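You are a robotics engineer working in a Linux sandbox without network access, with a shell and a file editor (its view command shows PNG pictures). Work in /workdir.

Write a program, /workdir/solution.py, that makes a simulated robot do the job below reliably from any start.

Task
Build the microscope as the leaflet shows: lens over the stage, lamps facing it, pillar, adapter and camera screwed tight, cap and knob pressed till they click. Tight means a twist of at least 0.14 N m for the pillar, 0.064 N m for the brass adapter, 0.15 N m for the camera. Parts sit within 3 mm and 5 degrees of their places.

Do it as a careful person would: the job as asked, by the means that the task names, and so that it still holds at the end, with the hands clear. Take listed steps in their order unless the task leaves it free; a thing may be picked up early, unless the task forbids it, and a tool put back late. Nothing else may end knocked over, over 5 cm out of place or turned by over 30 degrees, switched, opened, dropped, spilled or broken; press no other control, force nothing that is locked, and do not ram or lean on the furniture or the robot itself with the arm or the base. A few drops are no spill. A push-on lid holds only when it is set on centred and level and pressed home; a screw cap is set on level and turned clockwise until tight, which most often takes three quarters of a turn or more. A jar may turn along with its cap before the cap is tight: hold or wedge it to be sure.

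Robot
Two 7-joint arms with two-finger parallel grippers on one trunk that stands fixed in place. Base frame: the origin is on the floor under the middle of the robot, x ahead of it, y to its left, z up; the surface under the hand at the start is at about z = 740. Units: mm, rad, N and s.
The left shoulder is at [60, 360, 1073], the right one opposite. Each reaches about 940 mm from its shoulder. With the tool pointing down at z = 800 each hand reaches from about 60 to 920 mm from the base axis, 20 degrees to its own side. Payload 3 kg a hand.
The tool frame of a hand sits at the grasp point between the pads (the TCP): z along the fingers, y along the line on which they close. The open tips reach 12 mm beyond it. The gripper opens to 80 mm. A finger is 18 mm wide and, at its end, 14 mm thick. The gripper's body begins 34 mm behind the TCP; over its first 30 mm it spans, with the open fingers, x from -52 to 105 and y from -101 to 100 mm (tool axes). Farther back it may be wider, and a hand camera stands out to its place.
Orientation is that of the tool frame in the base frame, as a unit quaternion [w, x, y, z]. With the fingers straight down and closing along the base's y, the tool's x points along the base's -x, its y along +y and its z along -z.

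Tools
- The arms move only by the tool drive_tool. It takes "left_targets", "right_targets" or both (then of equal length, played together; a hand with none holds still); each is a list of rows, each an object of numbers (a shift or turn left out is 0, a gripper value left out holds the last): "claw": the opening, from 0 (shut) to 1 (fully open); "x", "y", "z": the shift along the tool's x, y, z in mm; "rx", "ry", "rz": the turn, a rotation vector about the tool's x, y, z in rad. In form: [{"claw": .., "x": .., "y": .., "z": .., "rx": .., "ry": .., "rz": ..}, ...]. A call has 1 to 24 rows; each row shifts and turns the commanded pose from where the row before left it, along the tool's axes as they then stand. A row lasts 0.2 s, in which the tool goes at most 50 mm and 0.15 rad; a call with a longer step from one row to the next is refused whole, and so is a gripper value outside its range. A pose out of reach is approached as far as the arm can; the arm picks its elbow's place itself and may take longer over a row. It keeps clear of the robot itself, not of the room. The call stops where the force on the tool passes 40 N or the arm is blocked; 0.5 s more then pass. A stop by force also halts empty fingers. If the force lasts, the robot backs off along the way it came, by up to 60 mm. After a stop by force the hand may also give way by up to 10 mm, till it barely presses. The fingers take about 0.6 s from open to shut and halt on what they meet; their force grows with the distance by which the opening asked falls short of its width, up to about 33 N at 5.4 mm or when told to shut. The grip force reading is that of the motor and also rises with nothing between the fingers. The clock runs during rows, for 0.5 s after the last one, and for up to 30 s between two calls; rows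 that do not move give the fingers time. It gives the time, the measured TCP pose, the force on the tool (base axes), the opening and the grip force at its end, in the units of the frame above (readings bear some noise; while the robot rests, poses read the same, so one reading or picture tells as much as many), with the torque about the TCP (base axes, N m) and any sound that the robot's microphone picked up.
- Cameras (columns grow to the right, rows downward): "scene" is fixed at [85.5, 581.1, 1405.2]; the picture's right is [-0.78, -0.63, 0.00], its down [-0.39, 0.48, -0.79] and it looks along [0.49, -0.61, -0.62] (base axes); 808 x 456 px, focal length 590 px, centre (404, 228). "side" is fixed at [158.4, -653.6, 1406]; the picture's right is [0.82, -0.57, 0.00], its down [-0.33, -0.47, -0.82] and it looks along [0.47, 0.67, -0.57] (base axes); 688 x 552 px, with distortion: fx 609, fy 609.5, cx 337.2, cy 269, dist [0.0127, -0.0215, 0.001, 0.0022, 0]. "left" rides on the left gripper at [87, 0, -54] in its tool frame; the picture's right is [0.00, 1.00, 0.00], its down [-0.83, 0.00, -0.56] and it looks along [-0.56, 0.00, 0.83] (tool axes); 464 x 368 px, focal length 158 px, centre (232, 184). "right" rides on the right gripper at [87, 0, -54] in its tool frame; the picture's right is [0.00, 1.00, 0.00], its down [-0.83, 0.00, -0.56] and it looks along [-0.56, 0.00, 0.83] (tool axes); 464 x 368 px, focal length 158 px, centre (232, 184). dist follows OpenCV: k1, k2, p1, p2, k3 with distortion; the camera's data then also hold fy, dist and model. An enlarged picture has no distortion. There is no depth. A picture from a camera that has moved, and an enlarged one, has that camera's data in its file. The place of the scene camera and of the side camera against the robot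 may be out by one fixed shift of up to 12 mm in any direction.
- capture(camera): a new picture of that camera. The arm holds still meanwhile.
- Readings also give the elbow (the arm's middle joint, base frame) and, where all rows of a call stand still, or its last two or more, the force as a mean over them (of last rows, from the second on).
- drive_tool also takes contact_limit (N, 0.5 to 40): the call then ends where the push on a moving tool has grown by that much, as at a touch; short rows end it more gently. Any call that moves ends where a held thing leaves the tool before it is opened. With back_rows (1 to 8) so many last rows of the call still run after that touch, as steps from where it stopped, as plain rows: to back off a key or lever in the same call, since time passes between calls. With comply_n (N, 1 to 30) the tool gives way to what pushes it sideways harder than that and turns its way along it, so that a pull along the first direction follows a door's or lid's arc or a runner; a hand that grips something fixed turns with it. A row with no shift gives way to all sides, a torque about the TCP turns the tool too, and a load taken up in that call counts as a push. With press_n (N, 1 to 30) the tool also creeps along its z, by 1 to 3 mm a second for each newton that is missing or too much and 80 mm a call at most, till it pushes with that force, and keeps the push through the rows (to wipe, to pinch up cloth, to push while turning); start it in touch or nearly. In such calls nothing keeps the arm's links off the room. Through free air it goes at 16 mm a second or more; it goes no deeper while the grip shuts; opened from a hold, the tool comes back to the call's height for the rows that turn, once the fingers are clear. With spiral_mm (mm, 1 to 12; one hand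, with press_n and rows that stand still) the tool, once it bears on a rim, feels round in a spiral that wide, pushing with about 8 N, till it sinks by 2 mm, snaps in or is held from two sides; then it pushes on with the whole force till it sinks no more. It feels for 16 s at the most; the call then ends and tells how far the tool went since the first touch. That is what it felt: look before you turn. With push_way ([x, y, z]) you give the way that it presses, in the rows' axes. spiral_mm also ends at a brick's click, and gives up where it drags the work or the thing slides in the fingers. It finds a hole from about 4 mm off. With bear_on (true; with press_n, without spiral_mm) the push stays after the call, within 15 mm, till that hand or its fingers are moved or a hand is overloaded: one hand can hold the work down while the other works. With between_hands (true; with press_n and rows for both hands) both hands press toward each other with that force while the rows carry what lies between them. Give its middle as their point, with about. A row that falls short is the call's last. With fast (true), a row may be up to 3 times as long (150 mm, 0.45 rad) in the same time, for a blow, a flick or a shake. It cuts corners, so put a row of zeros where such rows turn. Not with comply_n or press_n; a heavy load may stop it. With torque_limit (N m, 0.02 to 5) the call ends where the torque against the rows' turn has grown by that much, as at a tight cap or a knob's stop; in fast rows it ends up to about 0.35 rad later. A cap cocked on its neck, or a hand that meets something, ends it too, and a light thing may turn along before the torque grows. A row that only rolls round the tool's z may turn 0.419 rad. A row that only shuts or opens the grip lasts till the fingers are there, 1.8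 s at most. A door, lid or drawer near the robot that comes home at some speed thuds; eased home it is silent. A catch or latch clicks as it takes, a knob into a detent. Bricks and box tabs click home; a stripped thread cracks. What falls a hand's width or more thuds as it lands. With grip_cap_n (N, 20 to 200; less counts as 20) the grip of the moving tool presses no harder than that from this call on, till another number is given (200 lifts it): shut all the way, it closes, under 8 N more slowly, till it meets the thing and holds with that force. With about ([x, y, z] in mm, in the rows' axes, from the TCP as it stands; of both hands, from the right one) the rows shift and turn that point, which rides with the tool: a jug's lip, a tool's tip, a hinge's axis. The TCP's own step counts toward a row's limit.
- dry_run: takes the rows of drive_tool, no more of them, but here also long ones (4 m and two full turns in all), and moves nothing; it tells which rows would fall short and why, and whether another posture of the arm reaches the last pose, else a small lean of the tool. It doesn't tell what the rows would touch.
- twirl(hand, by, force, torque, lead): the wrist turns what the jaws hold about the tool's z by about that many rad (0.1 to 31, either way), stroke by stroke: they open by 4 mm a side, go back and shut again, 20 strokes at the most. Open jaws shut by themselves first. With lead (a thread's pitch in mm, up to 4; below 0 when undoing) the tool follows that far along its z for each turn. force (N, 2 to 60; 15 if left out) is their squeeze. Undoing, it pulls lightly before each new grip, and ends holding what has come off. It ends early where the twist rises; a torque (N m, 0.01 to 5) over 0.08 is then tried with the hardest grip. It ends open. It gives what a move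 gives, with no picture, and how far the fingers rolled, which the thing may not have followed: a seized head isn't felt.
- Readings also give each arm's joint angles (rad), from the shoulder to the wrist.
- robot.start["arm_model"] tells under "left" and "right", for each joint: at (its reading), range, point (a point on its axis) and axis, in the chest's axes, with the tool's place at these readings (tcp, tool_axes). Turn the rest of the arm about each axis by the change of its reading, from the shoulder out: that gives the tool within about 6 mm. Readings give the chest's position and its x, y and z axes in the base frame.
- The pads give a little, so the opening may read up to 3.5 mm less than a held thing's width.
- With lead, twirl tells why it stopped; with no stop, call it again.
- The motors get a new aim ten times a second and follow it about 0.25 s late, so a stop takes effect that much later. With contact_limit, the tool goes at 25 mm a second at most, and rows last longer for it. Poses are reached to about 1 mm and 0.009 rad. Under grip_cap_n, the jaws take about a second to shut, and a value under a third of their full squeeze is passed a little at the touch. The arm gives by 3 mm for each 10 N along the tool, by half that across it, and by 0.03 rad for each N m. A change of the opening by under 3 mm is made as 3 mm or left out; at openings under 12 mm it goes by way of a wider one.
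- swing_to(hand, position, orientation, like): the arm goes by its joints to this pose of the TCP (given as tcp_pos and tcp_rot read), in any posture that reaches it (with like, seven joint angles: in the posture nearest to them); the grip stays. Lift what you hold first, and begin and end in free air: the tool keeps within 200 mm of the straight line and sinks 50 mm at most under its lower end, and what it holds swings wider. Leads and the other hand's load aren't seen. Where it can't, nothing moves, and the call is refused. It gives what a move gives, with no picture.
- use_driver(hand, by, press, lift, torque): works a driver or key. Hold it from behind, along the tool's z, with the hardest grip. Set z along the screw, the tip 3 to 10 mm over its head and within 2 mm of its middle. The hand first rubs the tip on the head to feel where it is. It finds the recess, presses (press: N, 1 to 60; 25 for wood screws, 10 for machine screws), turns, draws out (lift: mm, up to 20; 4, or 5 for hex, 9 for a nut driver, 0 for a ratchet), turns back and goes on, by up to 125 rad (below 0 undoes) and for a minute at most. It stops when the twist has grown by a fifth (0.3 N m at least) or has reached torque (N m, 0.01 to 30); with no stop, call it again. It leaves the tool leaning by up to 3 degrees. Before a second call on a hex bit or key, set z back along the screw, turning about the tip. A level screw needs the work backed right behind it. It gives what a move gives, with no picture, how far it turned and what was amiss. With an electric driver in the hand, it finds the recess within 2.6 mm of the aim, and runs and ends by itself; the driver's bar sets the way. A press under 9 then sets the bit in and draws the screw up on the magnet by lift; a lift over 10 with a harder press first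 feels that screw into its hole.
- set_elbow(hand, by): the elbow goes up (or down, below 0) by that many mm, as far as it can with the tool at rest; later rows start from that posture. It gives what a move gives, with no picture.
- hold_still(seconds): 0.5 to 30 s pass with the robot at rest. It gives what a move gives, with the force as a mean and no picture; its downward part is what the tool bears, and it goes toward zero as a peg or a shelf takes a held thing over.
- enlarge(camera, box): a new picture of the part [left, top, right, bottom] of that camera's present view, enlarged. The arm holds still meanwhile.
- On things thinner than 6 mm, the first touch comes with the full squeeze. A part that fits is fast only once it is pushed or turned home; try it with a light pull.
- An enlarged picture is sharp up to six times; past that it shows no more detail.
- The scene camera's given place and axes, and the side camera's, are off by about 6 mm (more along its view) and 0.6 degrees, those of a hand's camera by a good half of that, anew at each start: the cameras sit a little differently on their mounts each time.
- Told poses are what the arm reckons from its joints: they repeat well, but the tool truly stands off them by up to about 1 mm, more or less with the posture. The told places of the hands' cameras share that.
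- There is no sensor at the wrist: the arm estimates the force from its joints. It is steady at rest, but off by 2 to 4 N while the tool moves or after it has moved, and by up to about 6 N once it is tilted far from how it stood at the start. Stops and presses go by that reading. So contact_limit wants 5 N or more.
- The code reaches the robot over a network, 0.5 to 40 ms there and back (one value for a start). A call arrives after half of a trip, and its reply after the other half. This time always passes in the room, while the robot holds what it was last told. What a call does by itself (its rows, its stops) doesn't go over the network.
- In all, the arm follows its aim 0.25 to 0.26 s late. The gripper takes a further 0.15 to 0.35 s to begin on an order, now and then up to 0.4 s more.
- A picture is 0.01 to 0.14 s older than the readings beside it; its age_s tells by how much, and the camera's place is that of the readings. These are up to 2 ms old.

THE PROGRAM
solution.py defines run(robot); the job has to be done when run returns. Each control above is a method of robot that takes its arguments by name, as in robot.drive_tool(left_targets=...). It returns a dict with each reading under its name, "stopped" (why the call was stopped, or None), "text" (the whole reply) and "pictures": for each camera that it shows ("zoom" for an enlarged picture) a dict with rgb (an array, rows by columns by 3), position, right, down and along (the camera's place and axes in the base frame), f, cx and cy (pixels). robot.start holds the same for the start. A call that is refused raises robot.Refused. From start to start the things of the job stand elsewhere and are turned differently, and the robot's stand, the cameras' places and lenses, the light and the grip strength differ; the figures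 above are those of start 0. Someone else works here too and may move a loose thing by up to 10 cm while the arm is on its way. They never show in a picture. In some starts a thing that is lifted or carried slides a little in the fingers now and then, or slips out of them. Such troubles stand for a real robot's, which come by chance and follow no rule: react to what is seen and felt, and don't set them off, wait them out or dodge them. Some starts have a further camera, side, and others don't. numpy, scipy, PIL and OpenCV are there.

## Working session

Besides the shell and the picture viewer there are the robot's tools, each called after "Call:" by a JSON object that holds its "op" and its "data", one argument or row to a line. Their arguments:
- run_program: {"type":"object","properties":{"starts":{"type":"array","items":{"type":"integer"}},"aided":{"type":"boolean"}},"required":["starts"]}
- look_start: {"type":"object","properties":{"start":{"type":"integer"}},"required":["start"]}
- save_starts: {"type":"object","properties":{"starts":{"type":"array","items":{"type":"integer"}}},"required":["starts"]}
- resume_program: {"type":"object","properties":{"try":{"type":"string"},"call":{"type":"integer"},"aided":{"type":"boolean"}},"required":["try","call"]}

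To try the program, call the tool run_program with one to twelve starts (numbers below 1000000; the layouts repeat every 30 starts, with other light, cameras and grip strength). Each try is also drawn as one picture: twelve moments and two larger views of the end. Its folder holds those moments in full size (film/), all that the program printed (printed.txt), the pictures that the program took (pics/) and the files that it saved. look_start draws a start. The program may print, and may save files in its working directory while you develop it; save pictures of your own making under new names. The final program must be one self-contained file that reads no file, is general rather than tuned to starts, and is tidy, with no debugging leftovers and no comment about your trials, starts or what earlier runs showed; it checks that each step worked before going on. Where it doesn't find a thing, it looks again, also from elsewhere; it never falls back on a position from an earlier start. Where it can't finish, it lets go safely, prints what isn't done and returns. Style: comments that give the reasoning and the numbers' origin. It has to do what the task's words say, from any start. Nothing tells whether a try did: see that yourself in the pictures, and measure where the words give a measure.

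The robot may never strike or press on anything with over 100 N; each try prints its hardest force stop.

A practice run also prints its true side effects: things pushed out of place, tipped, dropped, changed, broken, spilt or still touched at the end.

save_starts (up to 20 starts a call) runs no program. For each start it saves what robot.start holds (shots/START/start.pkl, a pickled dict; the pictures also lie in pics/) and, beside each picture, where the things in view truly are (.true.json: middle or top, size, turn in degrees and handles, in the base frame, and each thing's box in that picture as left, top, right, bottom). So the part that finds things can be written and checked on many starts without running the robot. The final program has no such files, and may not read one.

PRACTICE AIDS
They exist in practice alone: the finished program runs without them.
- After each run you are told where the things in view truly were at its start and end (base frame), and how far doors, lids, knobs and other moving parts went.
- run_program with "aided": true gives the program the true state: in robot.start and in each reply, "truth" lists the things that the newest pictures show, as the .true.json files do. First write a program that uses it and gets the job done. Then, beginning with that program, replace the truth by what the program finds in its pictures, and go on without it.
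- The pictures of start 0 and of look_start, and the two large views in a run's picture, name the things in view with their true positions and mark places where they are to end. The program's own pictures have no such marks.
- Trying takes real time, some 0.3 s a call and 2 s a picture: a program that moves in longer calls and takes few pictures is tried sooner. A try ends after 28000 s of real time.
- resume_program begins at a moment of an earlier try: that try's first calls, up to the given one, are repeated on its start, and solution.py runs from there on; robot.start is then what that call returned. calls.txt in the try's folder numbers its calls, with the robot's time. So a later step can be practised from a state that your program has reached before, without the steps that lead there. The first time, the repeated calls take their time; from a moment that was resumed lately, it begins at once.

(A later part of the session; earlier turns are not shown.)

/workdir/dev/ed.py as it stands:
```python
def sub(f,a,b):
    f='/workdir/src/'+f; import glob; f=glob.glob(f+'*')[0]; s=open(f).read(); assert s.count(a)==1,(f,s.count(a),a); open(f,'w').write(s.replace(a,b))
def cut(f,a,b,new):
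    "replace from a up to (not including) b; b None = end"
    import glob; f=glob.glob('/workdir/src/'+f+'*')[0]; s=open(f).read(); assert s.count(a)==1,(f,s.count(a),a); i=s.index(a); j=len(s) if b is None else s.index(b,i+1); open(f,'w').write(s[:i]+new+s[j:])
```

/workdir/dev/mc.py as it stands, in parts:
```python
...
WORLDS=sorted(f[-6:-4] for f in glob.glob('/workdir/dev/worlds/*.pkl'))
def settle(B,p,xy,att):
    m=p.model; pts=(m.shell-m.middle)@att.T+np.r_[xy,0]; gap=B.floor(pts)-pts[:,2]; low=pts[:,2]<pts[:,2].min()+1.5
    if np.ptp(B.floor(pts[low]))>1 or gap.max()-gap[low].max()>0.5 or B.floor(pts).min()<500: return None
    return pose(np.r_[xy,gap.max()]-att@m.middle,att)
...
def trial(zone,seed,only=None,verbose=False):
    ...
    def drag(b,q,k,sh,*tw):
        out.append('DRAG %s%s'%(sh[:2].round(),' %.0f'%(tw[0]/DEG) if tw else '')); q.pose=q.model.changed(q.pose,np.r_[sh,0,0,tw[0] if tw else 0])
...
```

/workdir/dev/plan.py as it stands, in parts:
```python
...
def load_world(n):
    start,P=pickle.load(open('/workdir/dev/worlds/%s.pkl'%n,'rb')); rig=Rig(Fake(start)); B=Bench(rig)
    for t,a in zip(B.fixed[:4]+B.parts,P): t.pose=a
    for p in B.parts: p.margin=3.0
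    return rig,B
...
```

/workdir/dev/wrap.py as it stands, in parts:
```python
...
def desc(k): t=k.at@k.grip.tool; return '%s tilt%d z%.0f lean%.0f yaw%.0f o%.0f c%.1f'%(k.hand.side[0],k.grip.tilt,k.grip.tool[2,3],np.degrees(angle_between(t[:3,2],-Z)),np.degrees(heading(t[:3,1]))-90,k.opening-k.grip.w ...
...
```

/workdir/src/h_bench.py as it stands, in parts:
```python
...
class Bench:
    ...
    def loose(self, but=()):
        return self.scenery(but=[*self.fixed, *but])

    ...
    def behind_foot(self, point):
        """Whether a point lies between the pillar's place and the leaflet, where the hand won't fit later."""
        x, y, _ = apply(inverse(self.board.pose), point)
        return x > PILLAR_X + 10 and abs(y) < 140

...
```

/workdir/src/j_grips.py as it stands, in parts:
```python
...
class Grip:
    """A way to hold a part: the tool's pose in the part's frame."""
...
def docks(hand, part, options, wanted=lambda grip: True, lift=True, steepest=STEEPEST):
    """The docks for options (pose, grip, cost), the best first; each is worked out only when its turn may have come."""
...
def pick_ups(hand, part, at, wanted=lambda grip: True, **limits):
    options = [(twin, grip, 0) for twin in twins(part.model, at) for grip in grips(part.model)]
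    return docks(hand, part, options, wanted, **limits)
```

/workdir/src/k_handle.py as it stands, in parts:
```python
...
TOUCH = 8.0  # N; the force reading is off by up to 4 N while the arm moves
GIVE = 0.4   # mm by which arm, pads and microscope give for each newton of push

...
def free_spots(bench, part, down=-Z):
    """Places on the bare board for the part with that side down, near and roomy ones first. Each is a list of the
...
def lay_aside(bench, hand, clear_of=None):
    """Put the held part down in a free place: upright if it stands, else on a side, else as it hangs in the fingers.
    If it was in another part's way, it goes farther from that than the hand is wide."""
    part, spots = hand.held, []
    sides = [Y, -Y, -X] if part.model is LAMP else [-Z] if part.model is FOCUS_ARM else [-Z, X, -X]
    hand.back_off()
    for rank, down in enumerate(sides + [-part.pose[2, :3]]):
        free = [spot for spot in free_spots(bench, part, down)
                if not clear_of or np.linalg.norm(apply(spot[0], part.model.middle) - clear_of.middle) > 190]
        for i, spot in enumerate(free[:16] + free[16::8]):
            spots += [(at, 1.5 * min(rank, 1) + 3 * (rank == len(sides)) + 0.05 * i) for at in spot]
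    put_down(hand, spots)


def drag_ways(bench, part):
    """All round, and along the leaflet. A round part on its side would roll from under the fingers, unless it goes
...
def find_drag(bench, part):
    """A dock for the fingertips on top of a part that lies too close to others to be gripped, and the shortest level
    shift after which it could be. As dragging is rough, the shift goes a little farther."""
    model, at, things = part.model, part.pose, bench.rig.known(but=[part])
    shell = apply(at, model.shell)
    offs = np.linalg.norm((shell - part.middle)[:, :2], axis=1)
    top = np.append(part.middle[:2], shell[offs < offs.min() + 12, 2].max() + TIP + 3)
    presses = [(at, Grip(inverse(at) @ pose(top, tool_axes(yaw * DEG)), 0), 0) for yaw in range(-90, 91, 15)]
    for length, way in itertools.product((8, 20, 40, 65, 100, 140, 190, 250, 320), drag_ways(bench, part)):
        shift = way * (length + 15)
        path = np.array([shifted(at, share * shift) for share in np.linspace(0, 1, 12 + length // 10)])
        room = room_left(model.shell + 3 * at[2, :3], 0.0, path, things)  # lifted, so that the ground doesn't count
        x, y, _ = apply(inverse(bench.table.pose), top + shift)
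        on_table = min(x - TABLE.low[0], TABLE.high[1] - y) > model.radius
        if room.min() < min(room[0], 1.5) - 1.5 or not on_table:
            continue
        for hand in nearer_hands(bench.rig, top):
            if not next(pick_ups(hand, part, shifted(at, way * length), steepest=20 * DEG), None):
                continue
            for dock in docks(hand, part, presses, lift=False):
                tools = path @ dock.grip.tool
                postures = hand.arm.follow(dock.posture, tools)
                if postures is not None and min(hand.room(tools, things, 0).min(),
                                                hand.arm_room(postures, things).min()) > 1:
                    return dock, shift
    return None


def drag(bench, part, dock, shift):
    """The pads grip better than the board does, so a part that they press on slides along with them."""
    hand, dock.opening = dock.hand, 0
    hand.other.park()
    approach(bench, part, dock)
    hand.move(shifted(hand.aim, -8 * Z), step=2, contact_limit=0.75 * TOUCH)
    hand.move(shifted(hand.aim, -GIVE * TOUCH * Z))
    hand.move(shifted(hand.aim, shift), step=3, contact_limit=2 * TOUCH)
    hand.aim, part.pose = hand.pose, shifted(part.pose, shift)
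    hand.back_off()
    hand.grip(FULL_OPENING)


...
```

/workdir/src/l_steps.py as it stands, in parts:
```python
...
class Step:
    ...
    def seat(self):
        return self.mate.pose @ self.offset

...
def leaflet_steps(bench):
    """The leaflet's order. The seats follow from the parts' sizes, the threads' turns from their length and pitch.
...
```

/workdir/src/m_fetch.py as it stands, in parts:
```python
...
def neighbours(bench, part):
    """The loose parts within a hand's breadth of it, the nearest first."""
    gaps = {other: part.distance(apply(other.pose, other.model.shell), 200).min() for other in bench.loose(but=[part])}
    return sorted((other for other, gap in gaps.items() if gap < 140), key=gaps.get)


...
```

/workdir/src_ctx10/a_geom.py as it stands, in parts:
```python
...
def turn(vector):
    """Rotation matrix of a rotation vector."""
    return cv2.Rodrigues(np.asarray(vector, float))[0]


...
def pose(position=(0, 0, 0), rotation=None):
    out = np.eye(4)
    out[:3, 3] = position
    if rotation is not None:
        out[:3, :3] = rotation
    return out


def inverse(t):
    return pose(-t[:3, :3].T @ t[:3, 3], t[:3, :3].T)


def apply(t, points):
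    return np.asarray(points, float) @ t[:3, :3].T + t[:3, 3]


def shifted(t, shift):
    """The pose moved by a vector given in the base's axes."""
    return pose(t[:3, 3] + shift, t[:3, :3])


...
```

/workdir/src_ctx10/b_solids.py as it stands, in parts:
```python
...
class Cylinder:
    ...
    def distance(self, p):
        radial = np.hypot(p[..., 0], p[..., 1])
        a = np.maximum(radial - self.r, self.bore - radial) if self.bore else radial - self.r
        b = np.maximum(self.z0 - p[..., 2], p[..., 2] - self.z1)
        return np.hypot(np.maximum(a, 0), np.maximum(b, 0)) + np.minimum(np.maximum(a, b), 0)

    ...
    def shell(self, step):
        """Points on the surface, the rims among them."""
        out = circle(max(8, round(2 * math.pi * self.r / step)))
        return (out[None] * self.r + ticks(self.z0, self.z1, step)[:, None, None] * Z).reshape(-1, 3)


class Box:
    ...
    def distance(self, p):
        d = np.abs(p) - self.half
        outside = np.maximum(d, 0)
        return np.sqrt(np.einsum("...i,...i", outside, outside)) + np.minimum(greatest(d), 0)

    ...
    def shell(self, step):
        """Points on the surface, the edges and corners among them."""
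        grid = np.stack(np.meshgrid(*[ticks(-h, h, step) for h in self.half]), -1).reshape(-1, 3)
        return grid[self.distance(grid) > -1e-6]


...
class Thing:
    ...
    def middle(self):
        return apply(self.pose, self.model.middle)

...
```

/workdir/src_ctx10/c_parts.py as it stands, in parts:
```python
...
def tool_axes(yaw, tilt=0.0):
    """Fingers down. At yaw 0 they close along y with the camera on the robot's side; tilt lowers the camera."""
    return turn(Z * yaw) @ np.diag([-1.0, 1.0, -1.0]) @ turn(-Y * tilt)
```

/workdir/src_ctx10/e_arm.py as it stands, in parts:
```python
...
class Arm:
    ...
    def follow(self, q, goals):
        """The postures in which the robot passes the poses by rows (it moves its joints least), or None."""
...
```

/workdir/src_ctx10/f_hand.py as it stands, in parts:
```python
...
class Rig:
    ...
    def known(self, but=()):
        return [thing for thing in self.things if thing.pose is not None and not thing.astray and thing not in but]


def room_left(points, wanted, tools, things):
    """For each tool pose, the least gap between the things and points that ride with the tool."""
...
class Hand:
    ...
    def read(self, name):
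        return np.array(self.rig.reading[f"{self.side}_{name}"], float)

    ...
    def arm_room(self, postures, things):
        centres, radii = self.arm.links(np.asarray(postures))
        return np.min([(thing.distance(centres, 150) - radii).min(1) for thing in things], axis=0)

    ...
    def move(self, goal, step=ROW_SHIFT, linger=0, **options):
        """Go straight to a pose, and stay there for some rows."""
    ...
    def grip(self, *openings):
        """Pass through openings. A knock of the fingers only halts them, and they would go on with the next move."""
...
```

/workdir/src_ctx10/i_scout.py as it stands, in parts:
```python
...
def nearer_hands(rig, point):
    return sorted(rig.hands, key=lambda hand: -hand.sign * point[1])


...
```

```bash
cd /workdir && cat > /tmp/p.py <<'EOF'
import sys; _b=sys.argv; sys.argv=['x']
exec(open('/workdir/dev/mc.py').read())
def scene(zone,seed,only=None):
    rng=np.random.default_rng(seed); n=rng.choice(WORLDS); rig,B=load_world(n); steps=leaflet_steps(B)
    k=[i for i,s in enumerate(steps) if s.part.name==only[0]][0]; p=steps[k].part
    for s in steps[:k]:
        s.part.pose=s.seat@pose(rotation=turn(-1.9*DEG*Y*(s.part.model is FOCUS_ARM))); s.part.margin=1.0; B.fixed.append(s.part)
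    for q in B.loose(but=[p]):
        if k>=4 and B.behind_foot(q.middle) and q.model is not PILLAR: q.pose=None
    m=p.model; p.margin=1.0; r=m.high[0]
    for _ in range(500):
        att=B.leaflet.pose[:3,:3]@turn(X*rng.choice([-1,1])*math.pi/2)
        at=settle(B,p,apply(B.leaflet.pose,(-r*0.6+1.0,rng.uniform(-200,200),0))[:2],att)
        if at is None:
            c=apply(B.leaflet.pose,(-r*0.6+1.0,rng.uniform(-200,200),0)); at=pose(np.r_[c[:2],B.board.pose[2,3]+TABLE_TOP+r]-att@m.middle,att)
        p.pose=at
        if all(t.distance(apply(at,m.shell)+0.7*Z,5).min()>-t.margin for t in rig.known(but=[p,B.leaflet])): return n,rig,B,steps[k]
for s in range(int(_b[2]),int(_b[3])): trial('x',s,[_b[1]])
EOF
export OMP_NUM_THREADS=1; (timeout 400 python3 /tmp/p.py pillar 0 8 2>&1 | cut -c1-200) & (timeout 400 python3 /tmp/p.py sleeve 10 16 2>&1 | cut -c1-200); wait
```

```text
OK   x 10 54 sleeve [236. 162.  -7.] t90 ax-90 leaf10 7s take slee|DOWN|take slee
OK   x 11 32 sleeve [258.  30.  -6.] t90 ax88 leaf10 7s take slee|DOWN|take slee
FAIL x 12 47 sleeve [216. -51.  -6.] t90 ax87 leaf10 43s take came|DOWN|there is no way to t
OK   x 13 59 sleeve [ 223. -171.   -7.] t90 ax89 leaf10 3s take slee
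OK   x 14 32 sleeve [259.  70.  -6.] t90 ax88 leaf10 6s take slee|DOWN|take slee
OK   x 15 59 sleeve [ 224. -113.   -7.] t90 ax89 leaf10 6s take slee|DOWN|take slee
FAIL x 0 57 pillar [ 263. -276.  -12.] t90 ax-85 leaf6 13s take cap|DOWN|take lens|DOWN|take lens|DOWN|take lens|DOWN|take lens|DOWN|take lens|DOWN|there is no way to t
FAIL x 1 41 pillar [ 218. -146.  -12.] t90 ax77 leaf6 29s take adap|DOWN|take cap|DOWN|take lens|DOWN|take adap|DOWN|take adap|DOWN|take adap|DOWN|there is no way to t
FAIL x 2 57 pillar [236.  32. -12.] t90 ax-85 leaf6 33s take lens|DOWN|take lens|DOWN|take lens|DOWN|take lens|DOWN|take lens|DOWN|take lens|DOWN|there is no way to t
FAIL x 3 56 pillar [237. 129. -12.] t90 ax-84 leaf6 20s take slee|DOWN|take focu|DOWN|take slee|DOWN|there is no way to t
FAIL x 4 54 pillar [240. 221. -12.] t90 ax-90 leaf6 5s take slee|DOWN|there is no way to t
FAIL x 5 52 pillar [263. -10. -12.] t90 ax-77 leaf6 5s take slee|DOWN|there is no way to t
FAIL x 6 41 pillar [238. -58. -12.] t90 ax77 leaf6 15s take lens|DOWN|take cap|DOWN|take cap|DOWN|take cap|DOWN|take cap|DOWN|take cap|DOWN|there is no way to t
FAIL x 7 65 pillar [225.  94. -12.] t90 ax90 leaf6 19s take slee|DOWN|take slee|DOWN|take slee|DOWN|take slee|DOWN|take slee|DOWN|take slee|DOWN|there is no way to t
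```

```bash
cd /workdir && grep -A6 '\] drag' runs/0[34]*/log.txt | cut -c1-150 | head -24; cat > /tmp/e6.py <<'EOF'
exec(open('/workdir/dev/ed.py').read())
sub('k_','''    top = np.append(part.middle[:2], shell[offs < offs.min() + 12, 2].max() + TIP + 3)
    presses = [(at, Grip(inverse(at) @ pose(top, tool_axes(yaw * DEG)), 0), 0) for yaw in range(-90, 91, 15)]
''','''    top = np.append(part.middle[:2], shell[offs < offs.min() + 12, 2].max() + 4)
    presses = [(at, Grip(inverse(at) @ pose(top, tool_axes(yaw * DEG, tilt * DEG)) @ pose(-TIP * Z), 0), 3 * bool(tilt))
               for yaw in range(-90, 91, 10) for tilt in (0, 15, -15)]
''')
sub('k_','''        free = [spot for spot in free_spots(bench, part, down)
                if not clear_of or np.linalg.norm(apply(spot[0], part.model.middle) - clear_of.middle) > 190]
''','''        free = [spot for spot in free_spots(bench, part, down)
                if not clear_of or clear_of.distance(apply(spot[0], part.model.shell), 200).min() > HAND_BREADTH + 10]
''')
sub('k_','''GIVE = 0.4 ''','''HAND_BREADTH = 125.0  # how far the hand and its camera reach out from the fingers, with room to spare
GIVE = 0.4 ''')
sub('m_','''if gap < 140)''','''if gap < HAND_BREADTH)''')
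EOF
python3 /tmp/e6.py; export OMP_NUM_THREADS=1; (timeout 500 python3 /tmp/p.py pillar 0 4 2>&1 | cut -c1-200) & (timeout 500 python3 /tmp/p.py pillar 4 8 2>&1 | cut -c1-200); wait
```

```text
runs/032_start60/log.txt:[146 t197] drag lamp [749.7 -30.2 755.1] t96 r tilt0 z28 lean0 yaw30 o14 c0.0
runs/032_start60/log.txt-[150 t214]    ~ glance lamp [ 0.1 -0.2 -0.1] [-0.1 -0.  -0. ] 0.81
runs/032_start60/log.txt-[153 t218]    ! r [749.7 -30.5 777.6] F [-0. -1.  1.] w0.0 stopped in row 4 (right hand): the force on the tool changed by as
runs/032_start60/log.txt-[154 t219]    ! r [765.2 -14.2 769.9] F [-2. -2.  3.] w0.0  
runs/032_start60/log.txt-[162 t229] locate lamp [753.3 -28.8 748.4] t90 -> 
runs/032_start60/log.txt-[162 t229] Trouble: there is no way to take the lamp.
runs/032_start60/log.txt-[162 t229] ===== lamp cpu70
--
runs/032_start64/log.txt:[172 t240] drag lamp [ 479.8 -130.9  757.1] t90 r tilt0 z31 lean0 yaw0 o14 c0.0
runs/032_start64/log.txt-[176 t254]    ~ glance lamp [ 0.1 -0.1 -0. ] [-0.   0.1  0. ] 0.81
runs/032_start64/log.txt-[179 t259]    ! r [ 480.4 -131.   778.7] F [-0. -1. -1.] w0.0 stopped in row 4 (right hand): the force on the tool changed by
runs/032_start64/log.txt-[180 t261]    ! r [ 486.6 -149.2  778.6] F [-4.  5.  8.] w0.0  
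runs/032_start64/log.txt-[188 t269] locate lamp [ 485.8 -147.8  757.3] t90 -> 
runs/032_start64/log.txt-[188 t269] take lamp [ 485.8 -147.8  757.3] t90 r tilt180 z30 lean5 yaw17 o14 c0.2
runs/032_start64/log.txt-[192 t276]    ~ glance lamp [0.2 0.3 0. ] [-0.   0.  -0.1] 0.73
--
runs/033_start102/log.txt:[212 t300] drag lamp [ 509.2 -323.9  757.2] t105 r tilt0 z23 lean0 yaw0 o14 c0.0
runs/033_start102/log.txt-[216 t308]    ~ glance lamp [ 0.1 -0.1 -0. ] [-0.  -0.   0.1] 0.86
runs/033_start102/log.txt-[219 t313]    ! r [ 509.2 -323.6  778.4] F [ 1. -1. -0.] w0.0 stopped in row 4 (right hand): the force on the tool changed b
runs/033_start102/log.txt-[220 t316]    ! r [ 537.4 -316.7  760.6] F [-0. -1. -0.] w5.8 stopped in row 16 (right hand): the force on the tool passed i
runs/033_start102/log.txt-[220 t316] Trouble: the right hand ran into something.
runs/033_start102/log.txt-[220 t316] ===== lamp cpu65
runs/033_start102/log.txt-[227 t324] locate lamp [ 508.  -331.1  755.2] t102 -> 
--
OK   x 4 54 pillar [240. 221. -12.] t90 ax-90 leaf6 3s DRAG [-0. 80.]|take pill|PASS
FAIL x 5 52 pillar [263. -10. -12.] t90 ax-77 leaf6 2s there is no way to t
FAIL x 6 41 pillar [238. -58. -12.] t90 ax77 leaf6 7s take lens|DOWN|take cap|DOWN|there is no way to t
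OK   x 7 65 pillar [225.  94. -12.] t90 ax90 leaf6 6s take slee|DOWN|DRAG [  1. 155.]|take pill|PASS
FAIL x 0 57 pillar [ 263. -276.  -12.] t90 ax-85 leaf6 7s take cap|DOWN|take lens|DOWN|there is no way to t
OK   x 1 41 pillar [ 218. -146.  -12.] t90 ax77 leaf6 20s take adap|DOWN|take cap|DOWN|take lens|DOWN|DRAG [ -8. -34.]|take pill|DOWN|take pill
FAIL x 2 57 pillar [236.  32. -12.] t90 ax-85 leaf6 14s take lens|DOWN|there is no way to t
OK   x 3 56 pillar [237. 129. -12.] t90 ax-84 leaf6 17s take slee|DOWN|DRAG [-16. 154.]|take pill|DOWN|take pill|DOWN|take pill
```

```bash
cd /workdir && cat > /tmp/q.py <<'EOF'
src=open('/tmp/p.py').read().rsplit('for s in range',1)[0]; exec(src)
for seed in (5,2,6,0):
    n,rig,bench,st=scene('x',seed,['pillar']); part=st.part
    for q in neighbours(bench,part): q.pose=None
    model, at, things = part.model, part.pose, bench.rig.known(but=[part])
    shell = apply(at, model.shell)
    offs = np.linalg.norm((shell - part.middle)[:, :2], axis=1)
    top = np.append(part.middle[:2], shell[offs < offs.min() + 12, 2].max() + 4)
    presses = [(at, Grip(inverse(at) @ pose(top, tool_axes(yaw * DEG, tilt * DEG)) @ pose(-TIP * Z), 0), 3 * bool(tilt)) for yaw in range(-90, 91, 10) for tilt in (0, 15, -15)]
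    print(seed,top.round(),[[desc(k) for k in itertools.islice(docks(h,part,presses,lift=False),2)] for h in rig.hands])
    for h in rig.hands: print('  ',dict(collections.Counter(' '.join(why(h,part,a,g).split()[:2]) for a,g,_ in presses)))
    for way in drag_ways(bench,part):
        o=[]
        for length in (40,100,190,250,320):
            shift = way * (length + 15); path = np.array([shifted(at, share * shift) for share in np.linspace(0, 1, 12 + length // 10)])
            r={t.name:room_left(model.shell + 3 * at[2, :3], 0.0, path, [t]).min() for t in things}; k=min(r,key=r.get)
            o.append('%d:%s %.1f %s'%(length,k,r[k],[bool(next(pick_ups(h, part, shifted(at, way * length), steepest=20 * DEG), None)) for h in rig.hands]))
        print('   ',way.round(1),*o)
EOF
OMP_NUM_THREADS=1 python3 /tmp/q.py 2>&1 | sed 's/False/0/g;s/True/1/g' | cut -c1-220
```

```text
5 [794.  75. 768.] [['l tilt0 z88 lean15 yaw0 o14 c0.1', 'l tilt0 z89 lean15 yaw10 o14 c0.0'], []]
   {'room leaflet': 53, 'loaded': 4}
   {'room leaflet': 53, 'ik': 4}
    [ 0.2 -1.   0. ] 40:leaflet -2.3 [0, 0] 100:leaflet -2.3 [0, 0] 190:leaflet -2.3 [0, 1] 250:table -11.1 [0, 1] 320:table -51.7 [0, 0]
    [-0.2  1.   0. ] 40:leaflet -2.3 [0, 0] 100:leaflet -2.3 [0, 0] 190:sleeve -5.5 [0, 0] 250:sleeve -5.5 [0, 0] 320:sleeve -5.5 [1, 0]
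2 [866.  17. 768.] [[], []]
   {'room leaflet': 53, 'ik': 4}
   {'room leaflet': 53, 'ik': 4}
    [-0.1  1.   0. ] 40:leaflet -2.3 [0, 0] 100:leaflet -2.3 [1, 0] 190:leaflet -2.3 [1, 0] 250:leaflet -2.3 [1, 0] 320:leaflet -2.3 [1, 0]
    [ 0.1 -1.   0. ] 40:leaflet -2.3 [0, 0] 100:leaflet -2.3 [0, 0] 190:leaflet -2.3 [0, 0] 250:leaflet -2.3 [0, 0] 320:leaflet -2.3 [0, 0]
6 [869. -73. 769.] [[], []]
   {'room leaflet': 53, 'ik': 4}
   {'room leaflet': 53, 'ik': 4}
    [-0.2 -1.  -0. ] 40:leaflet -1.8 [0, 0] 100:leaflet -1.8 [0, 0] 190:adapter -15.5 [0, 1] 250:adapter -15.5 [0, 1] 320:adapter -15.5 [0, 1]
    [ 0.2  1.  -0. ] 40:leaflet -1.8 [0, 0] 100:leaflet -1.8 [0, 0] 190:leaflet -1.8 [0, 0] 250:leaflet -1.8 [0, 0] 320:leaflet -1.8 [0, 0]
0 [ 893. -291.  768.] [[], ['r tilt0 z89 lean15 yaw0 o14 c0.4', 'r tilt0 z89 lean15 yaw10 o14 c0.4']]
   {'room leaflet': 49, 'ik': 5, 'room table': 3}
   {'room leaflet': 49, 'loaded': 5, 'room table': 3}
    [ 0.1 -1.   0. ] 40:leaflet -2.3 [0, 0] 100:leaflet -2.3 [0, 0] 190:leaflet -2.3 [0, 0] 250:leaflet -2.3 [0, 0] 320:table -6.0 [0, 0]
    [-0.1  1.   0. ] 40:leaflet -2.3 [0, 0] 100:leaflet -2.3 [0, 0] 190:leaflet -2.3 [0, 0] 250:leaflet -2.3 [0, 0] 320:leaflet -2.3 [0, 0]
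```

```bash
cd /workdir && cat > /tmp/e7.py <<'EOF'
exec(open('/workdir/dev/ed.py').read())
cut('k_','''    top = np.append(part.middle[:2], shell[offs''','''def drag(bench''','''    top = np.append(part.middle[:2], shell[offs < offs.min() + 12, 2].max() + 5)
    presses = [(at, Grip(inverse(at) @ pose(top, tool_axes(yaw * DEG, tilt * DEG)) @ pose(-TIP * Z), 0), abs(tilt) / 5)
               for yaw in range(-90, 91, 15) for tilt in (0, 15, -15, 30)]
    presses = [dock for hand in nearer_hands(bench.rig, top) for dock in docks(hand, part, presses, lift=False)]
    for length, way in itertools.product((8, 20, 40, 65, 100, 140, 190, 250, 320), drag_ways(bench, part)):
        shift = way * (length + 15)
        path = np.array([shifted(at, share * shift) for share in np.linspace(0, 1, 12 + length // 10)])
        room = room_left(model.shell + 3 * at[2, :3], 0.0, path, things)  # lifted, so that the ground doesn't count
        x, y, _ = apply(inverse(bench.table.pose), top + shift)
        on_table = min(x - TABLE.low[0], TABLE.high[1] - y) > 2 * model.high[0] + 10
        if room.min() < min(room[0], 1.5) - 1.5 or not on_table or not presses:
            continue
        if any(next(pick_ups(hand, part, shifted(at, way * length), steepest=35 * DEG), None) for hand in bench.rig.hands):
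            for dock in presses:
                hand, tools = dock.hand, path @ dock.grip.tool
                postures = hand.arm.follow(dock.posture, tools) if hand.room(tools, things, 0).min() > 1 else None
                if postures is not None and hand.arm_room(postures, things).min() > 1:
                    return dock, shift
    return None


''')
sub('k_','''> 2 * model.high[0] + 10''','''> model.radius''')
sub('k_','''    hand.move(shifted(hand.aim, -8 * Z), step=2, contact_limit=0.75 * TOUCH)
    hand.move(shifted(hand.aim, -GIVE''','''    hand.move(shifted(hand.aim, -10 * Z), step=2, contact_limit=0.75 * TOUCH)
    hand.move(shifted(hand.aim, -GIVE''')
EOF
python3 /tmp/e7.py; export OMP_NUM_THREADS=1; (timeout 500 python3 /tmp/p.py pillar 0 4 2>&1 | cut -c1-200) & (timeout 500 python3 /tmp/p.py pillar 4 8 2>&1 | cut -c1-200); wait
```

```text
OK   x 4 54 pillar [240. 221. -12.] t90 ax-90 leaf6 4s DRAG [-0. 80.]|take pill|PASS
OK   x 5 52 pillar [263. -10. -12.] t90 ax-77 leaf6 7s DRAG [  46. -200.]|take pill|DOWN|take pill|DOWN|take pill
FAIL x 6 41 pillar [238. -58. -12.] t90 ax77 leaf6 4s take lens|DOWN|take cap|DOWN|there is no way to t
OK   x 7 65 pillar [225.  94. -12.] t90 ax90 leaf6 5s DRAG [  -3. -335.]|take pill|DOWN|take pill
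FAIL x 0 57 pillar [ 263. -276.  -12.] t90 ax-85 leaf6 12s take cap|DOWN|take lens|DOWN|there is no way to t
OK   x 1 41 pillar [ 218. -146.  -12.] t90 ax77 leaf6 5s DRAG [ -8. -34.]|take pill|DOWN|take pill
FAIL x 2 57 pillar [236.  32. -12.] t90 ax-85 leaf6 3s take lens|DOWN|there is no way to t
OK   x 3 56 pillar [237. 129. -12.] t90 ax-84 leaf6 19s take slee|DOWN|DRAG [-16. 154.]|take pill|DOWN|take pill|DOWN|take pill
```

Call:
{"op": "run_program", "data": {
  "starts": [200,208,205,211,221,210,213,218,226,234,237,239]
}}

```text
start 200: the program ran to its end; ended at 1969 s after 1412 calls; force stops 2, the hardest at 40 N; side effects: none; picture: runs/045_start200/film.png
truly, at the start (base frame, mm): stage disc middle [493.0, 225.0, 761.0], turned -90.0 degrees; lamp middle [753.0, 105.0, 755.0], turned 47.0 degrees; lamp middle [460.0, -201.0, 757.0], turned 49.0 degrees; height sleeve middle [648.0, 379.0, 783.0], turned 90.0 degrees; focus arm middle [464.0, 347.0, 765.0], turned 119.0 degrees; zoom lens middle [693.0, -45.0, 784.0], turned -90.0 degrees; dimmer knob middle [585.0, 384.0, 756.0], turned -137.0 degrees; pillar middle [693.0, 215.0, 837.0], turned -90.0 degrees; pillar cap middle [456.0, -136.0, 755.0], turned 120.0 degrees; brass adapter middle [726.0, -206.0, 766.0], turned -174.0 degrees; camera middle [471.0, 63.0, 771.0], turned 165.0 degrees; microscope foot middle [608.0, 85.0, 764.0], turned -90.0 degrees; microscope work board middle [593.0, 85.0, 751.0], turned -90.0 degrees
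truly, at the end (base frame, mm): stage disc middle [583.0, 85.0, 765.0], turned -131.0 degrees; lamp middle [583.0, 137.0, 796.0], turned -90.0 degrees; lamp middle [583.0, 33.0, 796.0], turned 90.0 degrees; height sleeve middle [673.0, 84.0, 803.0], turned 134.0 degrees; focus arm middle [624.0, 85.0, 854.0], turned -91.0 degrees; zoom lens middle [584.0, 86.0, 833.0], turned 158.0 degrees; dimmer knob middle [535.0, 139.0, 775.0], turned -19.0 degrees; pillar middle [673.0, 84.0, 857.0], turned -4.0 degrees; pillar cap middle [673.0, 84.0, 945.0], turned 134.0 degrees; brass adapter middle [583.0, 86.0, 882.0], turned 129.0 degrees; camera middle [581.0, 86.0, 917.0], turned 129.0 degrees

start 208: the program ran to its end; ended at 930 s after 561 calls; force stops 0; side effects: none; picture: runs/045_start208/film.png
truly, at the start (base frame, mm): stage disc middle [443.0, 225.0, 761.0], turned -90.0 degrees; lamp middle [715.0, -24.0, 749.0], turned 131.0 degrees; lamp middle [396.0, -172.0, 757.0], turned 134.0 degrees; height sleeve middle [742.0, 372.0, 758.0], turned 94.0 degrees; focus arm middle [515.0, 396.0, 765.0], turned -143.0 degrees; zoom lens middle [689.0, -85.0, 784.0], turned -110.0 degrees; dimmer knob middle [424.0, 345.0, 756.0], turned 160.0 degrees; pillar middle [643.0, 215.0, 837.0], turned -90.0 degrees; pillar cap middle [655.0, -229.0, 754.0], turned -175.0 degrees; brass adapter middle [647.0, -162.0, 766.0], turned 164.0 degrees; camera middle [396.0, 11.0, 771.0], turned 39.0 degrees; microscope foot middle [558.0, 85.0, 764.0], turned -90.0 degrees; microscope work board middle [543.0, 85.0, 751.0], turned -90.0 degrees; white charging lead middle [667.0, -310.0, 742.0]; small flat plug middle [766.0, -284.0, 744.0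], turned -90.0 degrees; microscope leaflet middle [848.0, 85.0, 873.0], turned -90.0 degrees
truly, at the end (base frame, mm): stage disc middle [530.0, 85.0, 765.0], turned -41.0 degrees; lamp middle [717.0, -50.0, 749.0], turned 132.0 degrees; lamp middle [530.0, 137.0, 796.0], turned -90.0 degrees; height sleeve middle [742.0, 372.0, 758.0], turned 94.0 degrees; focus arm middle [515.0, 396.0, 765.0], turned -143.0 degrees; zoom lens middle [554.0, -117.0, 784.0], turned -106.0 degrees; dimmer knob middle [424.0, 345.0, 756.0], turned 160.0 degrees; pillar middle [643.0, 215.0, 837.0], turned -90.0 degrees; pillar cap middle [655.0, -229.0, 754.0], turned -175.0 degrees; brass adapter middle [591.0, -190.0, 766.0], turned 138.0 degrees; camera middle [396.0, 11.0, 771.0], turned 39.0 degrees

start 205: the program ran to its end; ended at 1782 s after 1319 calls; force stops 1, the hardest at 40 N; side effects: none; picture: runs/045_start205/film.png
truly, at the start (base frame, mm): stage disc middle [543.0, 125.0, 761.0], turned -90.0 degrees; lamp middle [635.0, 133.0, 757.0], turned -57.0 degrees; lamp middle [814.0, -282.0, 757.0], turned 6.0 degrees; height sleeve middle [755.0, 271.0, 783.0], turned -67.0 degrees; focus arm middle [583.0, 291.0, 765.0], turned 176.0 degrees; zoom lens middle [694.0, -158.0, 784.0], turned 47.0 degrees; dimmer knob middle [687.0, 304.0, 753.0], turned -156.0 degrees; pillar middle [743.0, 115.0, 837.0], turned -90.0 degrees; pillar cap middle [714.0, -332.0, 752.0], turned 164.0 degrees; brass adapter middle [772.0, -215.0, 766.0], turned 83.0 degrees; camera middle [472.0, -202.0, 767.0], turned 56.0 degrees; white charging lead middle [767.0, -410.0, 742.0]; microscope foot middle [658.0, -15.0, 764.0], turned -90.0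 degrees; microscope work board middle [643.0, -15.0, 751.0], turned -90.0 degrees; small flat plug middle [866.0, -384.0, 744.0], turned -90.0 degrees; black charging lead middle [767.0, -534.0, 742.0]
truly, at the end (base frame, mm): stage disc middle [633.0, -14.0, 765.0], turned -135.0 degrees; lamp middle [634.0, 38.0, 796.0], turned -89.0 degrees; lamp middle [633.0, -66.0, 796.0], turned 90.0 degrees; height sleeve middle [724.0, -14.0, 803.0], turned -62.0 degrees; focus arm middle [675.0, -14.0, 854.0], turned -91.0 degrees; zoom lens middle [635.0, -13.0, 833.0], turned -150.0 degrees; dimmer knob middle [586.0, 40.0, 775.0], turned 102.0 degrees; pillar middle [724.0, -14.0, 857.0], turned -15.0 degrees; pillar cap middle [724.0, -14.0, 945.0], turned 93.0 degrees; brass adapter middle [633.0, -14.0, 882.0], turned -82.0 degrees; camera middle [632.0, -14.0, 917.0], turned -47.0 degrees

start 211: the program ran to its end; ended at 2019 s after 1468 calls; force stops 0; side effects: none; picture: runs/045_start211/film.png
truly, at the start (base frame, mm): stage disc middle [443.0, 225.0, 761.0], turned -90.0 degrees; lamp middle [377.0, -46.0, 754.0], turned -127.0 degrees; lamp middle [683.0, -186.0, 757.0], turned 105.0 degrees; height sleeve middle [657.0, 329.0, 783.0], turned -23.0 degrees; focus arm middle [529.0, 300.0, 765.0], turned -90.0 degrees; zoom lens middle [750.0, 24.0, 773.0], turned 24.0 degrees; dimmer knob middle [514.0, 375.0, 756.0], turned -165.0 degrees; pillar middle [643.0, 215.0, 837.0], turned -90.0 degrees; pillar cap middle [402.0, -216.0, 755.0], turned -155.0 degrees; brass adapter middle [708.0, -243.0, 758.0], turned 173.0 degrees; camera middle [570.0, -43.0, 771.0], turned 34.0 degrees; microscope foot middle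 [558.0, 85.0, 764.0], turned -90.0 degrees; microscope work board middle [543.0, 85.0, 751.0], turned -90.0 degrees; white charging lead middle [667.0, -310.0, 742.0]; small flat plug middle [766.0, -284.0, 744.0], turned -90.0 degrees
truly, at the end (base frame, mm): stage disc middle [533.0, 84.0, 765.0], turned -51.0 degrees; lamp middle [533.0, 136.0, 796.0], turned -90.0 degrees; lamp middle [533.0, 32.0, 796.0], turned 90.0 degrees; height sleeve middle [623.0, 84.0, 803.0], turned -29.0 degrees; focus arm middle [575.0, 84.0, 854.0], turned -90.0 degrees; zoom lens middle [534.0, 84.0, 833.0], turned -59.0 degrees; dimmer knob middle [485.0, 138.0, 775.0], turned -5.0 degrees; pillar middle [623.0, 84.0, 857.0], turned -9.0 degrees; pillar cap middle [623.0, 84.0, 945.0], turned -150.0 degrees; brass adapter middle [532.0, 84.0, 882.0], turned -1.0 degrees; camera middle [531.0, 84.0, 917.0], turned -150.0 degrees

start 221: the program ran to its end; ended at 1899 s after 1386 calls; force stops 2, the hardest at 40 N; side effects: none; picture: runs/045_start221/film.png
truly, at the start (base frame, mm): stage disc middle [543.0, 125.0, 761.0], turned -90.0 degrees; lamp middle [663.0, -132.0, 757.0], turned 17.0 degrees; lamp middle [769.0, -353.0, 770.0], turned -43.0 degrees; height sleeve middle [739.0, 279.0, 783.0], turned -174.0 degrees; focus arm middle [630.0, 200.0, 765.0], turned -90.0 degrees; zoom lens middle [734.0, -190.0, 784.0], turned -19.0 degrees; dimmer knob middle [548.0, 291.0, 756.0], turned 146.0 degrees; pillar middle [743.0, 115.0, 837.0], turned -90.0 degrees; pillar cap middle [763.0, -269.0, 755.0], turned -178.0 degrees; brass adapter middle [831.0, -311.0, 758.0], turned -120.0 degrees; camera middle [520.0, 32.0, 771.0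], turned 28.0 degrees; microscope foot middle [658.0, -15.0, 764.0], turned -90.0 degrees; microscope work board middle [643.0, -15.0, 751.0], turned -90.0 degrees; white charging lead middle [767.0, -410.0, 742.0]
truly, at the end (base frame, mm): stage disc middle [634.0, -16.0, 765.0], turned -59.0 degrees; lamp middle [634.0, 37.0, 796.0], turned -90.0 degrees; lamp middle [634.0, -68.0, 796.0], turned 90.0 degrees; height sleeve middle [725.0, -16.0, 803.0], turned -163.0 degrees; focus arm middle [676.0, -15.0, 854.0], turned -90.0 degrees; zoom lens middle [635.0, -16.0, 833.0], turned 105.0 degrees; dimmer knob middle [586.0, 38.0, 775.0], turned -54.0 degrees; pillar middle [724.0, -16.0, 857.0], turned -6.0 degrees; pillar cap middle [724.0, -16.0, 945.0], turned -146.0 degrees; brass adapter middle [633.0, -15.0, 882.0], turned 48.0 degrees; camera middle [632.0, -15.0, 917.0], turned -45.0 degrees

start 210: the program ran to its end; ended at 1868 s after 1401 calls; force stops 1, the hardest at 40 N; side effects: none; picture: runs/045_start210/film.png
truly, at the start (base frame, mm): stage disc middle [493.0, 125.0, 761.0], turned -90.0 degrees; lamp middle [750.0, -30.0, 756.0], turned 151.0 degrees; lamp middle [717.0, -376.0, 770.0], turned -69.0 degrees; height sleeve middle [651.0, 178.0, 783.0], turned 28.0 degrees; focus arm middle [569.0, 309.0, 763.0], turned -122.0 degrees; zoom lens middle [727.0, -149.0, 784.0], turned -32.0 degrees; dimmer knob middle [580.0, 208.0, 756.0], turned 83.0 degrees; pillar middle [693.0, 115.0, 837.0], turned -90.0 degrees; pillar cap middle [749.0, -231.0, 753.0], turned -122.0 degrees; brass adapter middle [689.0, -262.0, 766.0], turned 28.0 degrees; camera middle [469.0, -83.0, 771.0], turned 75.0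 degrees; microscope foot middle [608.0, -15.0, 764.0], turned -90.0 degrees; microscope work board middle [593.0, -15.0, 751.0], turned -90.0 degrees; white charging lead middle [717.0, -410.0, 742.0]; microscope leaflet middle [918.0, -105.0, 873.0], turned -88.0 degrees; small flat plug middle [816.0, -384.0, 744.0], turned -90.0 degrees
truly, at the end (base frame, mm): stage disc middle [583.0, -15.0, 765.0], turned -130.0 degrees; lamp middle [583.0, 37.0, 796.0], turned -90.0 degrees; lamp middle [583.0, -68.0, 796.0], turned 90.0 degrees; height sleeve middle [674.0, -15.0, 803.0], turned 43.0 degrees; focus arm middle [625.0, -15.0, 854.0], turned -91.0 degrees; zoom lens middle [584.0, -14.0, 833.0], turned 53.0 degrees; dimmer knob middle [535.0, 39.0, 775.0], turned -126.0 degrees; pillar middle [673.0, -15.0, 857.0], turned -8.0 degrees; pillar cap middle [673.0, -15.0, 945.0], turned -126.0 degrees; brass adapter middle [582.0, -13.0, 882.0], turned 152.0 degrees; camera middle [581.0, -13.0, 917.0], turned -22.0 degrees

start 213: the program ran to its end; ended at 2660 s after 1971 calls; force stops 0; side effects: none; picture: runs/045_start213/film.png
truly, at the start (base frame, mm): stage disc middle [593.0, 275.0, 761.0], turned -90.0 degrees; lamp middle [540.0, 219.0, 757.0], turned -95.0 degrees; lamp middle [565.0, -66.0, 757.0], turned 160.0 degrees; height sleeve middle [842.0, 363.0, 783.0], turned 70.0 degrees; focus arm middle [758.0, 445.0, 765.0], turned -101.0 degrees; zoom lens middle [840.0, 0.0, 784.0], turned -11.0 degrees; dimmer knob middle [650.0, 415.0, 756.0], turned 40.0 degrees; pillar middle [793.0, 265.0, 837.0], turned -90.0 degrees; pillar cap middle [790.0, -184.0, 752.0], turned -170.0 degrees; brass adapter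 middle [528.0, -137.0, 762.0], turned 70.0 degrees; camera middle [709.0, -14.0, 771.0], turned 135.0 degrees; white charging lead middle [817.0, -260.0, 742.0]; black charging lead middle [817.0, -384.0, 742.0]; small flat plug middle [916.0, -234.0, 744.0], turned -90.0 degrees; wide plug middle [917.0, -286.0, 744.0], turned -90.0 degrees; microscope foot middle [708.0, 135.0, 764.0], turned -90.0 degrees
truly, at the end (base frame, mm): stage disc middle [680.0, 136.0, 765.0], turned -55.0 degrees; lamp middle [680.0, 188.0, 796.0], turned -90.0 degrees; lamp middle [680.0, 84.0, 796.0], turned 90.0 degrees; height sleeve middle [770.0, 136.0, 803.0], turned -41.0 degrees; focus arm middle [719.0, 131.0, 926.0], turned -85.0 degrees; zoom lens middle [810.0, -50.0, 784.0], turned 4.0 degrees; dimmer knob middle [632.0, 190.0, 775.0], turned -152.0 degrees; pillar middle [770.0, 136.0, 857.0], turned 4.0 degrees; pillar cap middle [790.0, -185.0, 752.0], turned -169.0 degrees; brass adapter middle [528.0, -137.0, 762.0], turned 71.0 degrees; camera middle [709.0, -14.0, 771.0], turned 135.0 degrees

start 218: the program ran to its end; ended at 2062 s after 1491 calls; force stops 2, the hardest at 40 N; side effects: none; picture: runs/045_start218/film.png
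truly, at the start (base frame, mm): stage disc middle [443.0, 275.0, 761.0], turned -90.0 degrees; lamp middle [629.0, -17.0, 757.0], turned -37.0 degrees; lamp middle [617.0, -97.0, 757.0], turned 87.0 degrees; height sleeve middle [678.0, 336.0, 783.0], turned 44.0 degrees; focus arm middle [529.0, 350.0, 765.0], turned -90.0 degrees; zoom lens middle [748.0, 50.0, 763.0], turned 102.0 degrees; dimmer knob middle [508.0, 425.0, 756.0], turned -10.0 degrees; pillar middle [643.0, 265.0, 837.0], turned -90.0 degrees; pillar cap middle [734.0, -169.0, 747.0], turned -46.0 degrees; brass adapter middle [760.0, -96.0, 758.0], turned -14.0 degrees; camera middle [394.0, 77.0, 771.0], turned 30.0 degrees; microscope foot middle [558.0, 135.0, 764.0], turned -90.0 degrees; microscope work board middle [543.0, 135.0, 751.0], turned -90.0 degrees; microscope leaflet middle [879.0, 25.0, 873.0], turned -91.0 degrees; white charging lead middle [667.0, -260.0, 742.0]; small flat plug middle [766.0, -234.0, 744.0], turned -90.0 degrees
truly, at the end (base frame, mm): stage disc middle [532.0, 135.0, 765.0], turned -44.0 degrees; lamp middle [532.0, 187.0, 796.0], turned -90.0 degrees; lamp middle [532.0, 82.0, 796.0], turned 90.0 degrees; height sleeve middle [622.0, 135.0, 803.0], turned 18.0 degrees; focus arm middle [574.0, 135.0, 854.0], turned -90.0 degrees; zoom lens middle [533.0, 135.0, 833.0], turned 84.0 degrees; dimmer knob middle [484.0, 189.0, 775.0], turned 149.0 degrees; pillar middle [622.0, 135.0, 857.0], turned -3.0 degrees; pillar cap middle [622.0, 135.0, 945.0], turned -42.0 degrees; brass adapter middle [532.0, 135.0, 882.0], turned -24.0 degrees; camera middle [531.0, 135.0, 917.0], turned -40.0 degrees

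start 226: the program ran to its end; ended at 1872 s after 1378 calls; force stops 0; side effects: none; picture: runs/045_start226/film.png
truly, at the start (base frame, mm): stage disc middle [493.0, 175.0, 761.0], turned -90.0 degrees; lamp middle [461.0, 38.0, 757.0], turned 74.0 degrees; lamp middle [436.0, -191.0, 770.0], turned 54.0 degrees; height sleeve middle [777.0, 266.0, 775.0], turned -40.0 degrees; focus arm middle [579.0, 250.0, 765.0], turned -90.0 degrees; zoom lens middle [688.0, -116.0, 784.0], turned 85.0 degrees; dimmer knob middle [469.0, 362.0, 751.0], turned -1.0 degrees; pillar middle [693.0, 165.0, 837.0], turned -90.0 degrees; pillar cap middle [670.0, -198.0, 755.0], turned 158.0 degrees; brass adapter middle [781.0, -227.0, 757.0], turned -97.0 degrees; camera middle [550.0, -91.0, 771.0], turned -46.0 degrees; white charging lead middle [717.0, -360.0, 742.0]; microscope foot middle [608.0, 35.0, 764.0], turned -90.0 degrees; microscope work board middle [593.0, 35.0, 751.0], turned -90.0 degrees; small flat plug middle [816.0, -334.0, 744.0], turned -90.0 degrees; wide plug middle [817.0, -386.0, 744.0], turned -90.0 degrees
truly, at the end (base frame, mm): stage disc middle [582.0, 36.0, 765.0], turned -35.0 degrees; lamp middle [583.0, 88.0, 796.0], turned -90.0 degrees; lamp middle [583.0, -17.0, 796.0], turned 90.0 degrees; height sleeve middle [673.0, 36.0, 803.0], turned -65.0 degrees; focus arm middle [624.0, 36.0, 854.0], turned -91.0 degrees; zoom lens middle [584.0, 36.0, 833.0], turned -163.0 degrees; dimmer knob middle [535.0, 89.0, 775.0], turned 63.0 degrees; pillar middle [673.0, 36.0, 857.0], turned -1.0 degrees; pillar cap middle [673.0, 36.0, 945.0], turned -140.0 degrees; brass adapter middle [582.0, 36.0, 881.0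], turned -41.0 degrees; camera middle [581.0, 36.0, 916.0], turned -165.0 degrees

start 234: the program ran to its end; ended at 2621 s after 1974 calls; force stops 0; side effects: none; picture: runs/045_start234/film.png
truly, at the start (base frame, mm): stage disc middle [543.0, 75.0, 761.0], turned -90.0 degrees; lamp middle [534.0, -76.0, 757.0], turned -75.0 degrees; lamp middle [752.0, -279.0, 757.0], turned -91.0 degrees; height sleeve middle [755.0, 167.0, 783.0], turned 178.0 degrees; focus arm middle [638.0, 213.0, 765.0], turned -47.0 degrees; zoom lens middle [517.0, -172.0, 784.0], turned -112.0 degrees; dimmer knob middle [473.0, 145.0, 751.0], turned -89.0 degrees; pillar middle [743.0, 65.0, 837.0], turned -90.0 degrees; pillar cap middle [827.0, -394.0, 747.0], turned 167.0 degrees; brass adapter middle [825.0, -316.0, 758.0], turned 16.0 degrees; camera middle [842.0, -220.0, 762.0], turned 18.0 degrees; microscope foot middle [658.0, -65.0, 764.0], turned -90.0 degrees; white charging lead middle [767.0, -460.0, 742.0]; microscope work board middle [643.0, -65.0, 751.0], turned -90.0 degrees
truly, at the end (base frame, mm): stage disc middle [633.0, -64.0, 765.0], turned -130.0 degrees; lamp middle [634.0, -12.0, 796.0], turned -91.0 degrees; lamp middle [632.0, -117.0, 796.0], turned 90.0 degrees; height sleeve middle [723.0, -65.0, 803.0], turned 178.0 degrees; focus arm middle [672.0, -65.0, 932.0], turned -90.0 degrees; zoom lens middle [518.0, -172.0, 784.0], turned -112.0 degrees; dimmer knob middle [586.0, -10.0, 775.0], turned -138.0 degrees; pillar middle [723.0, -65.0, 857.0], turned -18.0 degrees; pillar cap middle [827.0, -394.0, 747.0], turned 167.0 degrees; brass adapter middle [825.0, -316.0, 758.0], turned 16.0 degrees; camera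 middle [842.0, -220.0, 762.0], turned 18.0 degrees

start 237: the program ran to its end; ended at 1846 s after 1366 calls; force stops 2, the hardest at 40 N; side effects: none; picture: runs/045_start237/film.png
truly, at the start (base frame, mm): stage disc middle [543.0, 125.0, 761.0], turned -90.0 degrees; lamp middle [482.0, -160.0, 754.0], turned 92.0 degrees; lamp middle [478.0, -213.0, 770.0], turned 102.0 degrees; height sleeve middle [740.0, 269.0, 783.0], turned -7.0 degrees; focus arm middle [636.0, 244.0, 765.0], turned 31.0 degrees; zoom lens middle [758.0, -162.0, 784.0], turned -87.0 degrees; dimmer knob middle [545.0, 280.0, 756.0], turned -113.0 degrees; pillar middle [743.0, 115.0, 837.0], turned -90.0 degrees; pillar cap middle [779.0, -316.0, 755.0], turned 142.0 degrees; brass adapter middle [460.0, -269.0, 757.0], turned -87.0 degrees; camera middle [626.0, -168.0, 771.0], turned -125.0 degrees; microscope foot middle [658.0, -15.0, 764.0], turned -90.0 degrees; microscope work board middle [643.0, -15.0, 751.0], turned -90.0 degrees
truly, at the end (base frame, mm): stage disc middle [634.0, -14.0, 765.0], turned -45.0 degrees; lamp middle [633.0, 38.0, 796.0], turned -90.0 degrees; lamp middle [634.0, -67.0, 796.0], turned 90.0 degrees; height sleeve middle [723.0, -14.0, 803.0], turned 15.0 degrees; focus arm middle [675.0, -14.0, 854.0], turned -90.0 degrees; zoom lens middle [634.0, -14.0, 833.0], turned -18.0 degrees; dimmer knob middle [585.0, 40.0, 775.0], turned 57.0 degrees; pillar middle [723.0, -14.0, 857.0], turned -2.0 degrees; pillar cap middle [723.0, -14.0, 945.0], turned 138.0 degrees; brass adapter middle [632.0, -14.0, 882.0], turned -60.0 degrees; camera middle [631.0, -14.0, 917.0], turned -142.0 degrees

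start 239: the program ran to its end; ended at 2169 s after 1595 calls; force stops 2, the hardest at 40 N; side effects: none; picture: runs/045_start239/film.png
truly, at the start (base frame, mm): stage disc middle [493.0, 175.0, 761.0], turned -90.0 degrees; lamp middle [441.0, -112.0, 757.0], turned 95.0 degrees; lamp middle [724.0, -291.0, 770.0], turned -177.0 degrees; height sleeve middle [707.0, 289.0, 783.0], turned 103.0 degrees; focus arm middle [579.0, 250.0, 765.0], turned -90.0 degrees; zoom lens middle [790.0, 88.0, 773.0], turned 128.0 degrees; dimmer knob middle [547.0, 338.0, 756.0], turned -142.0 degrees; pillar middle [693.0, 165.0, 837.0], turned -90.0 degrees; pillar cap middle [438.0, -244.0, 753.0], turned -138.0 degrees; brass adapter middle [786.0, -227.0, 758.0], turned -8.0 degrees; camera middle [562.0, -95.0, 771.0], turned 167.0 degrees; white charging lead middle [717.0, -360.0, 742.0]; microscope foot middle [608.0, 35.0, 764.0], turned -90.0 degrees; microscope work board middle [593.0, 35.0, 751.0], turned -90.0 degrees; small flat plug middle [816.0, -334.0, 744.0], turned -90.0 degrees; black charging lead middle [717.0, -484.0, 742.0]
truly, at the end (base frame, mm): stage disc middle [583.0, 35.0, 765.0], turned -137.0 degrees; lamp middle [584.0, 87.0, 796.0], turned -89.0 degrees; lamp middle [583.0, -18.0, 796.0], turned 91.0 degrees; height sleeve middle [674.0, 35.0, 803.0], turned 87.0 degrees; focus arm middle [625.0, 35.0, 854.0], turned -90.0 degrees; zoom lens middle [584.0, 35.0, 833.0], turned -47.0 degrees; dimmer knob middle [535.0, 89.0, 775.0], turned 21.0 degrees; pillar middle [673.0, 35.0, 857.0], turned -1.0 degrees; pillar cap middle [673.0, 35.0, 945.0], turned -109.0 degrees; brass adapter middle [583.0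, 35.0, 881.0], turned 130.0 degrees; camera middle [582.0, 35.0, 917.0], turned 31.0 degrees
```

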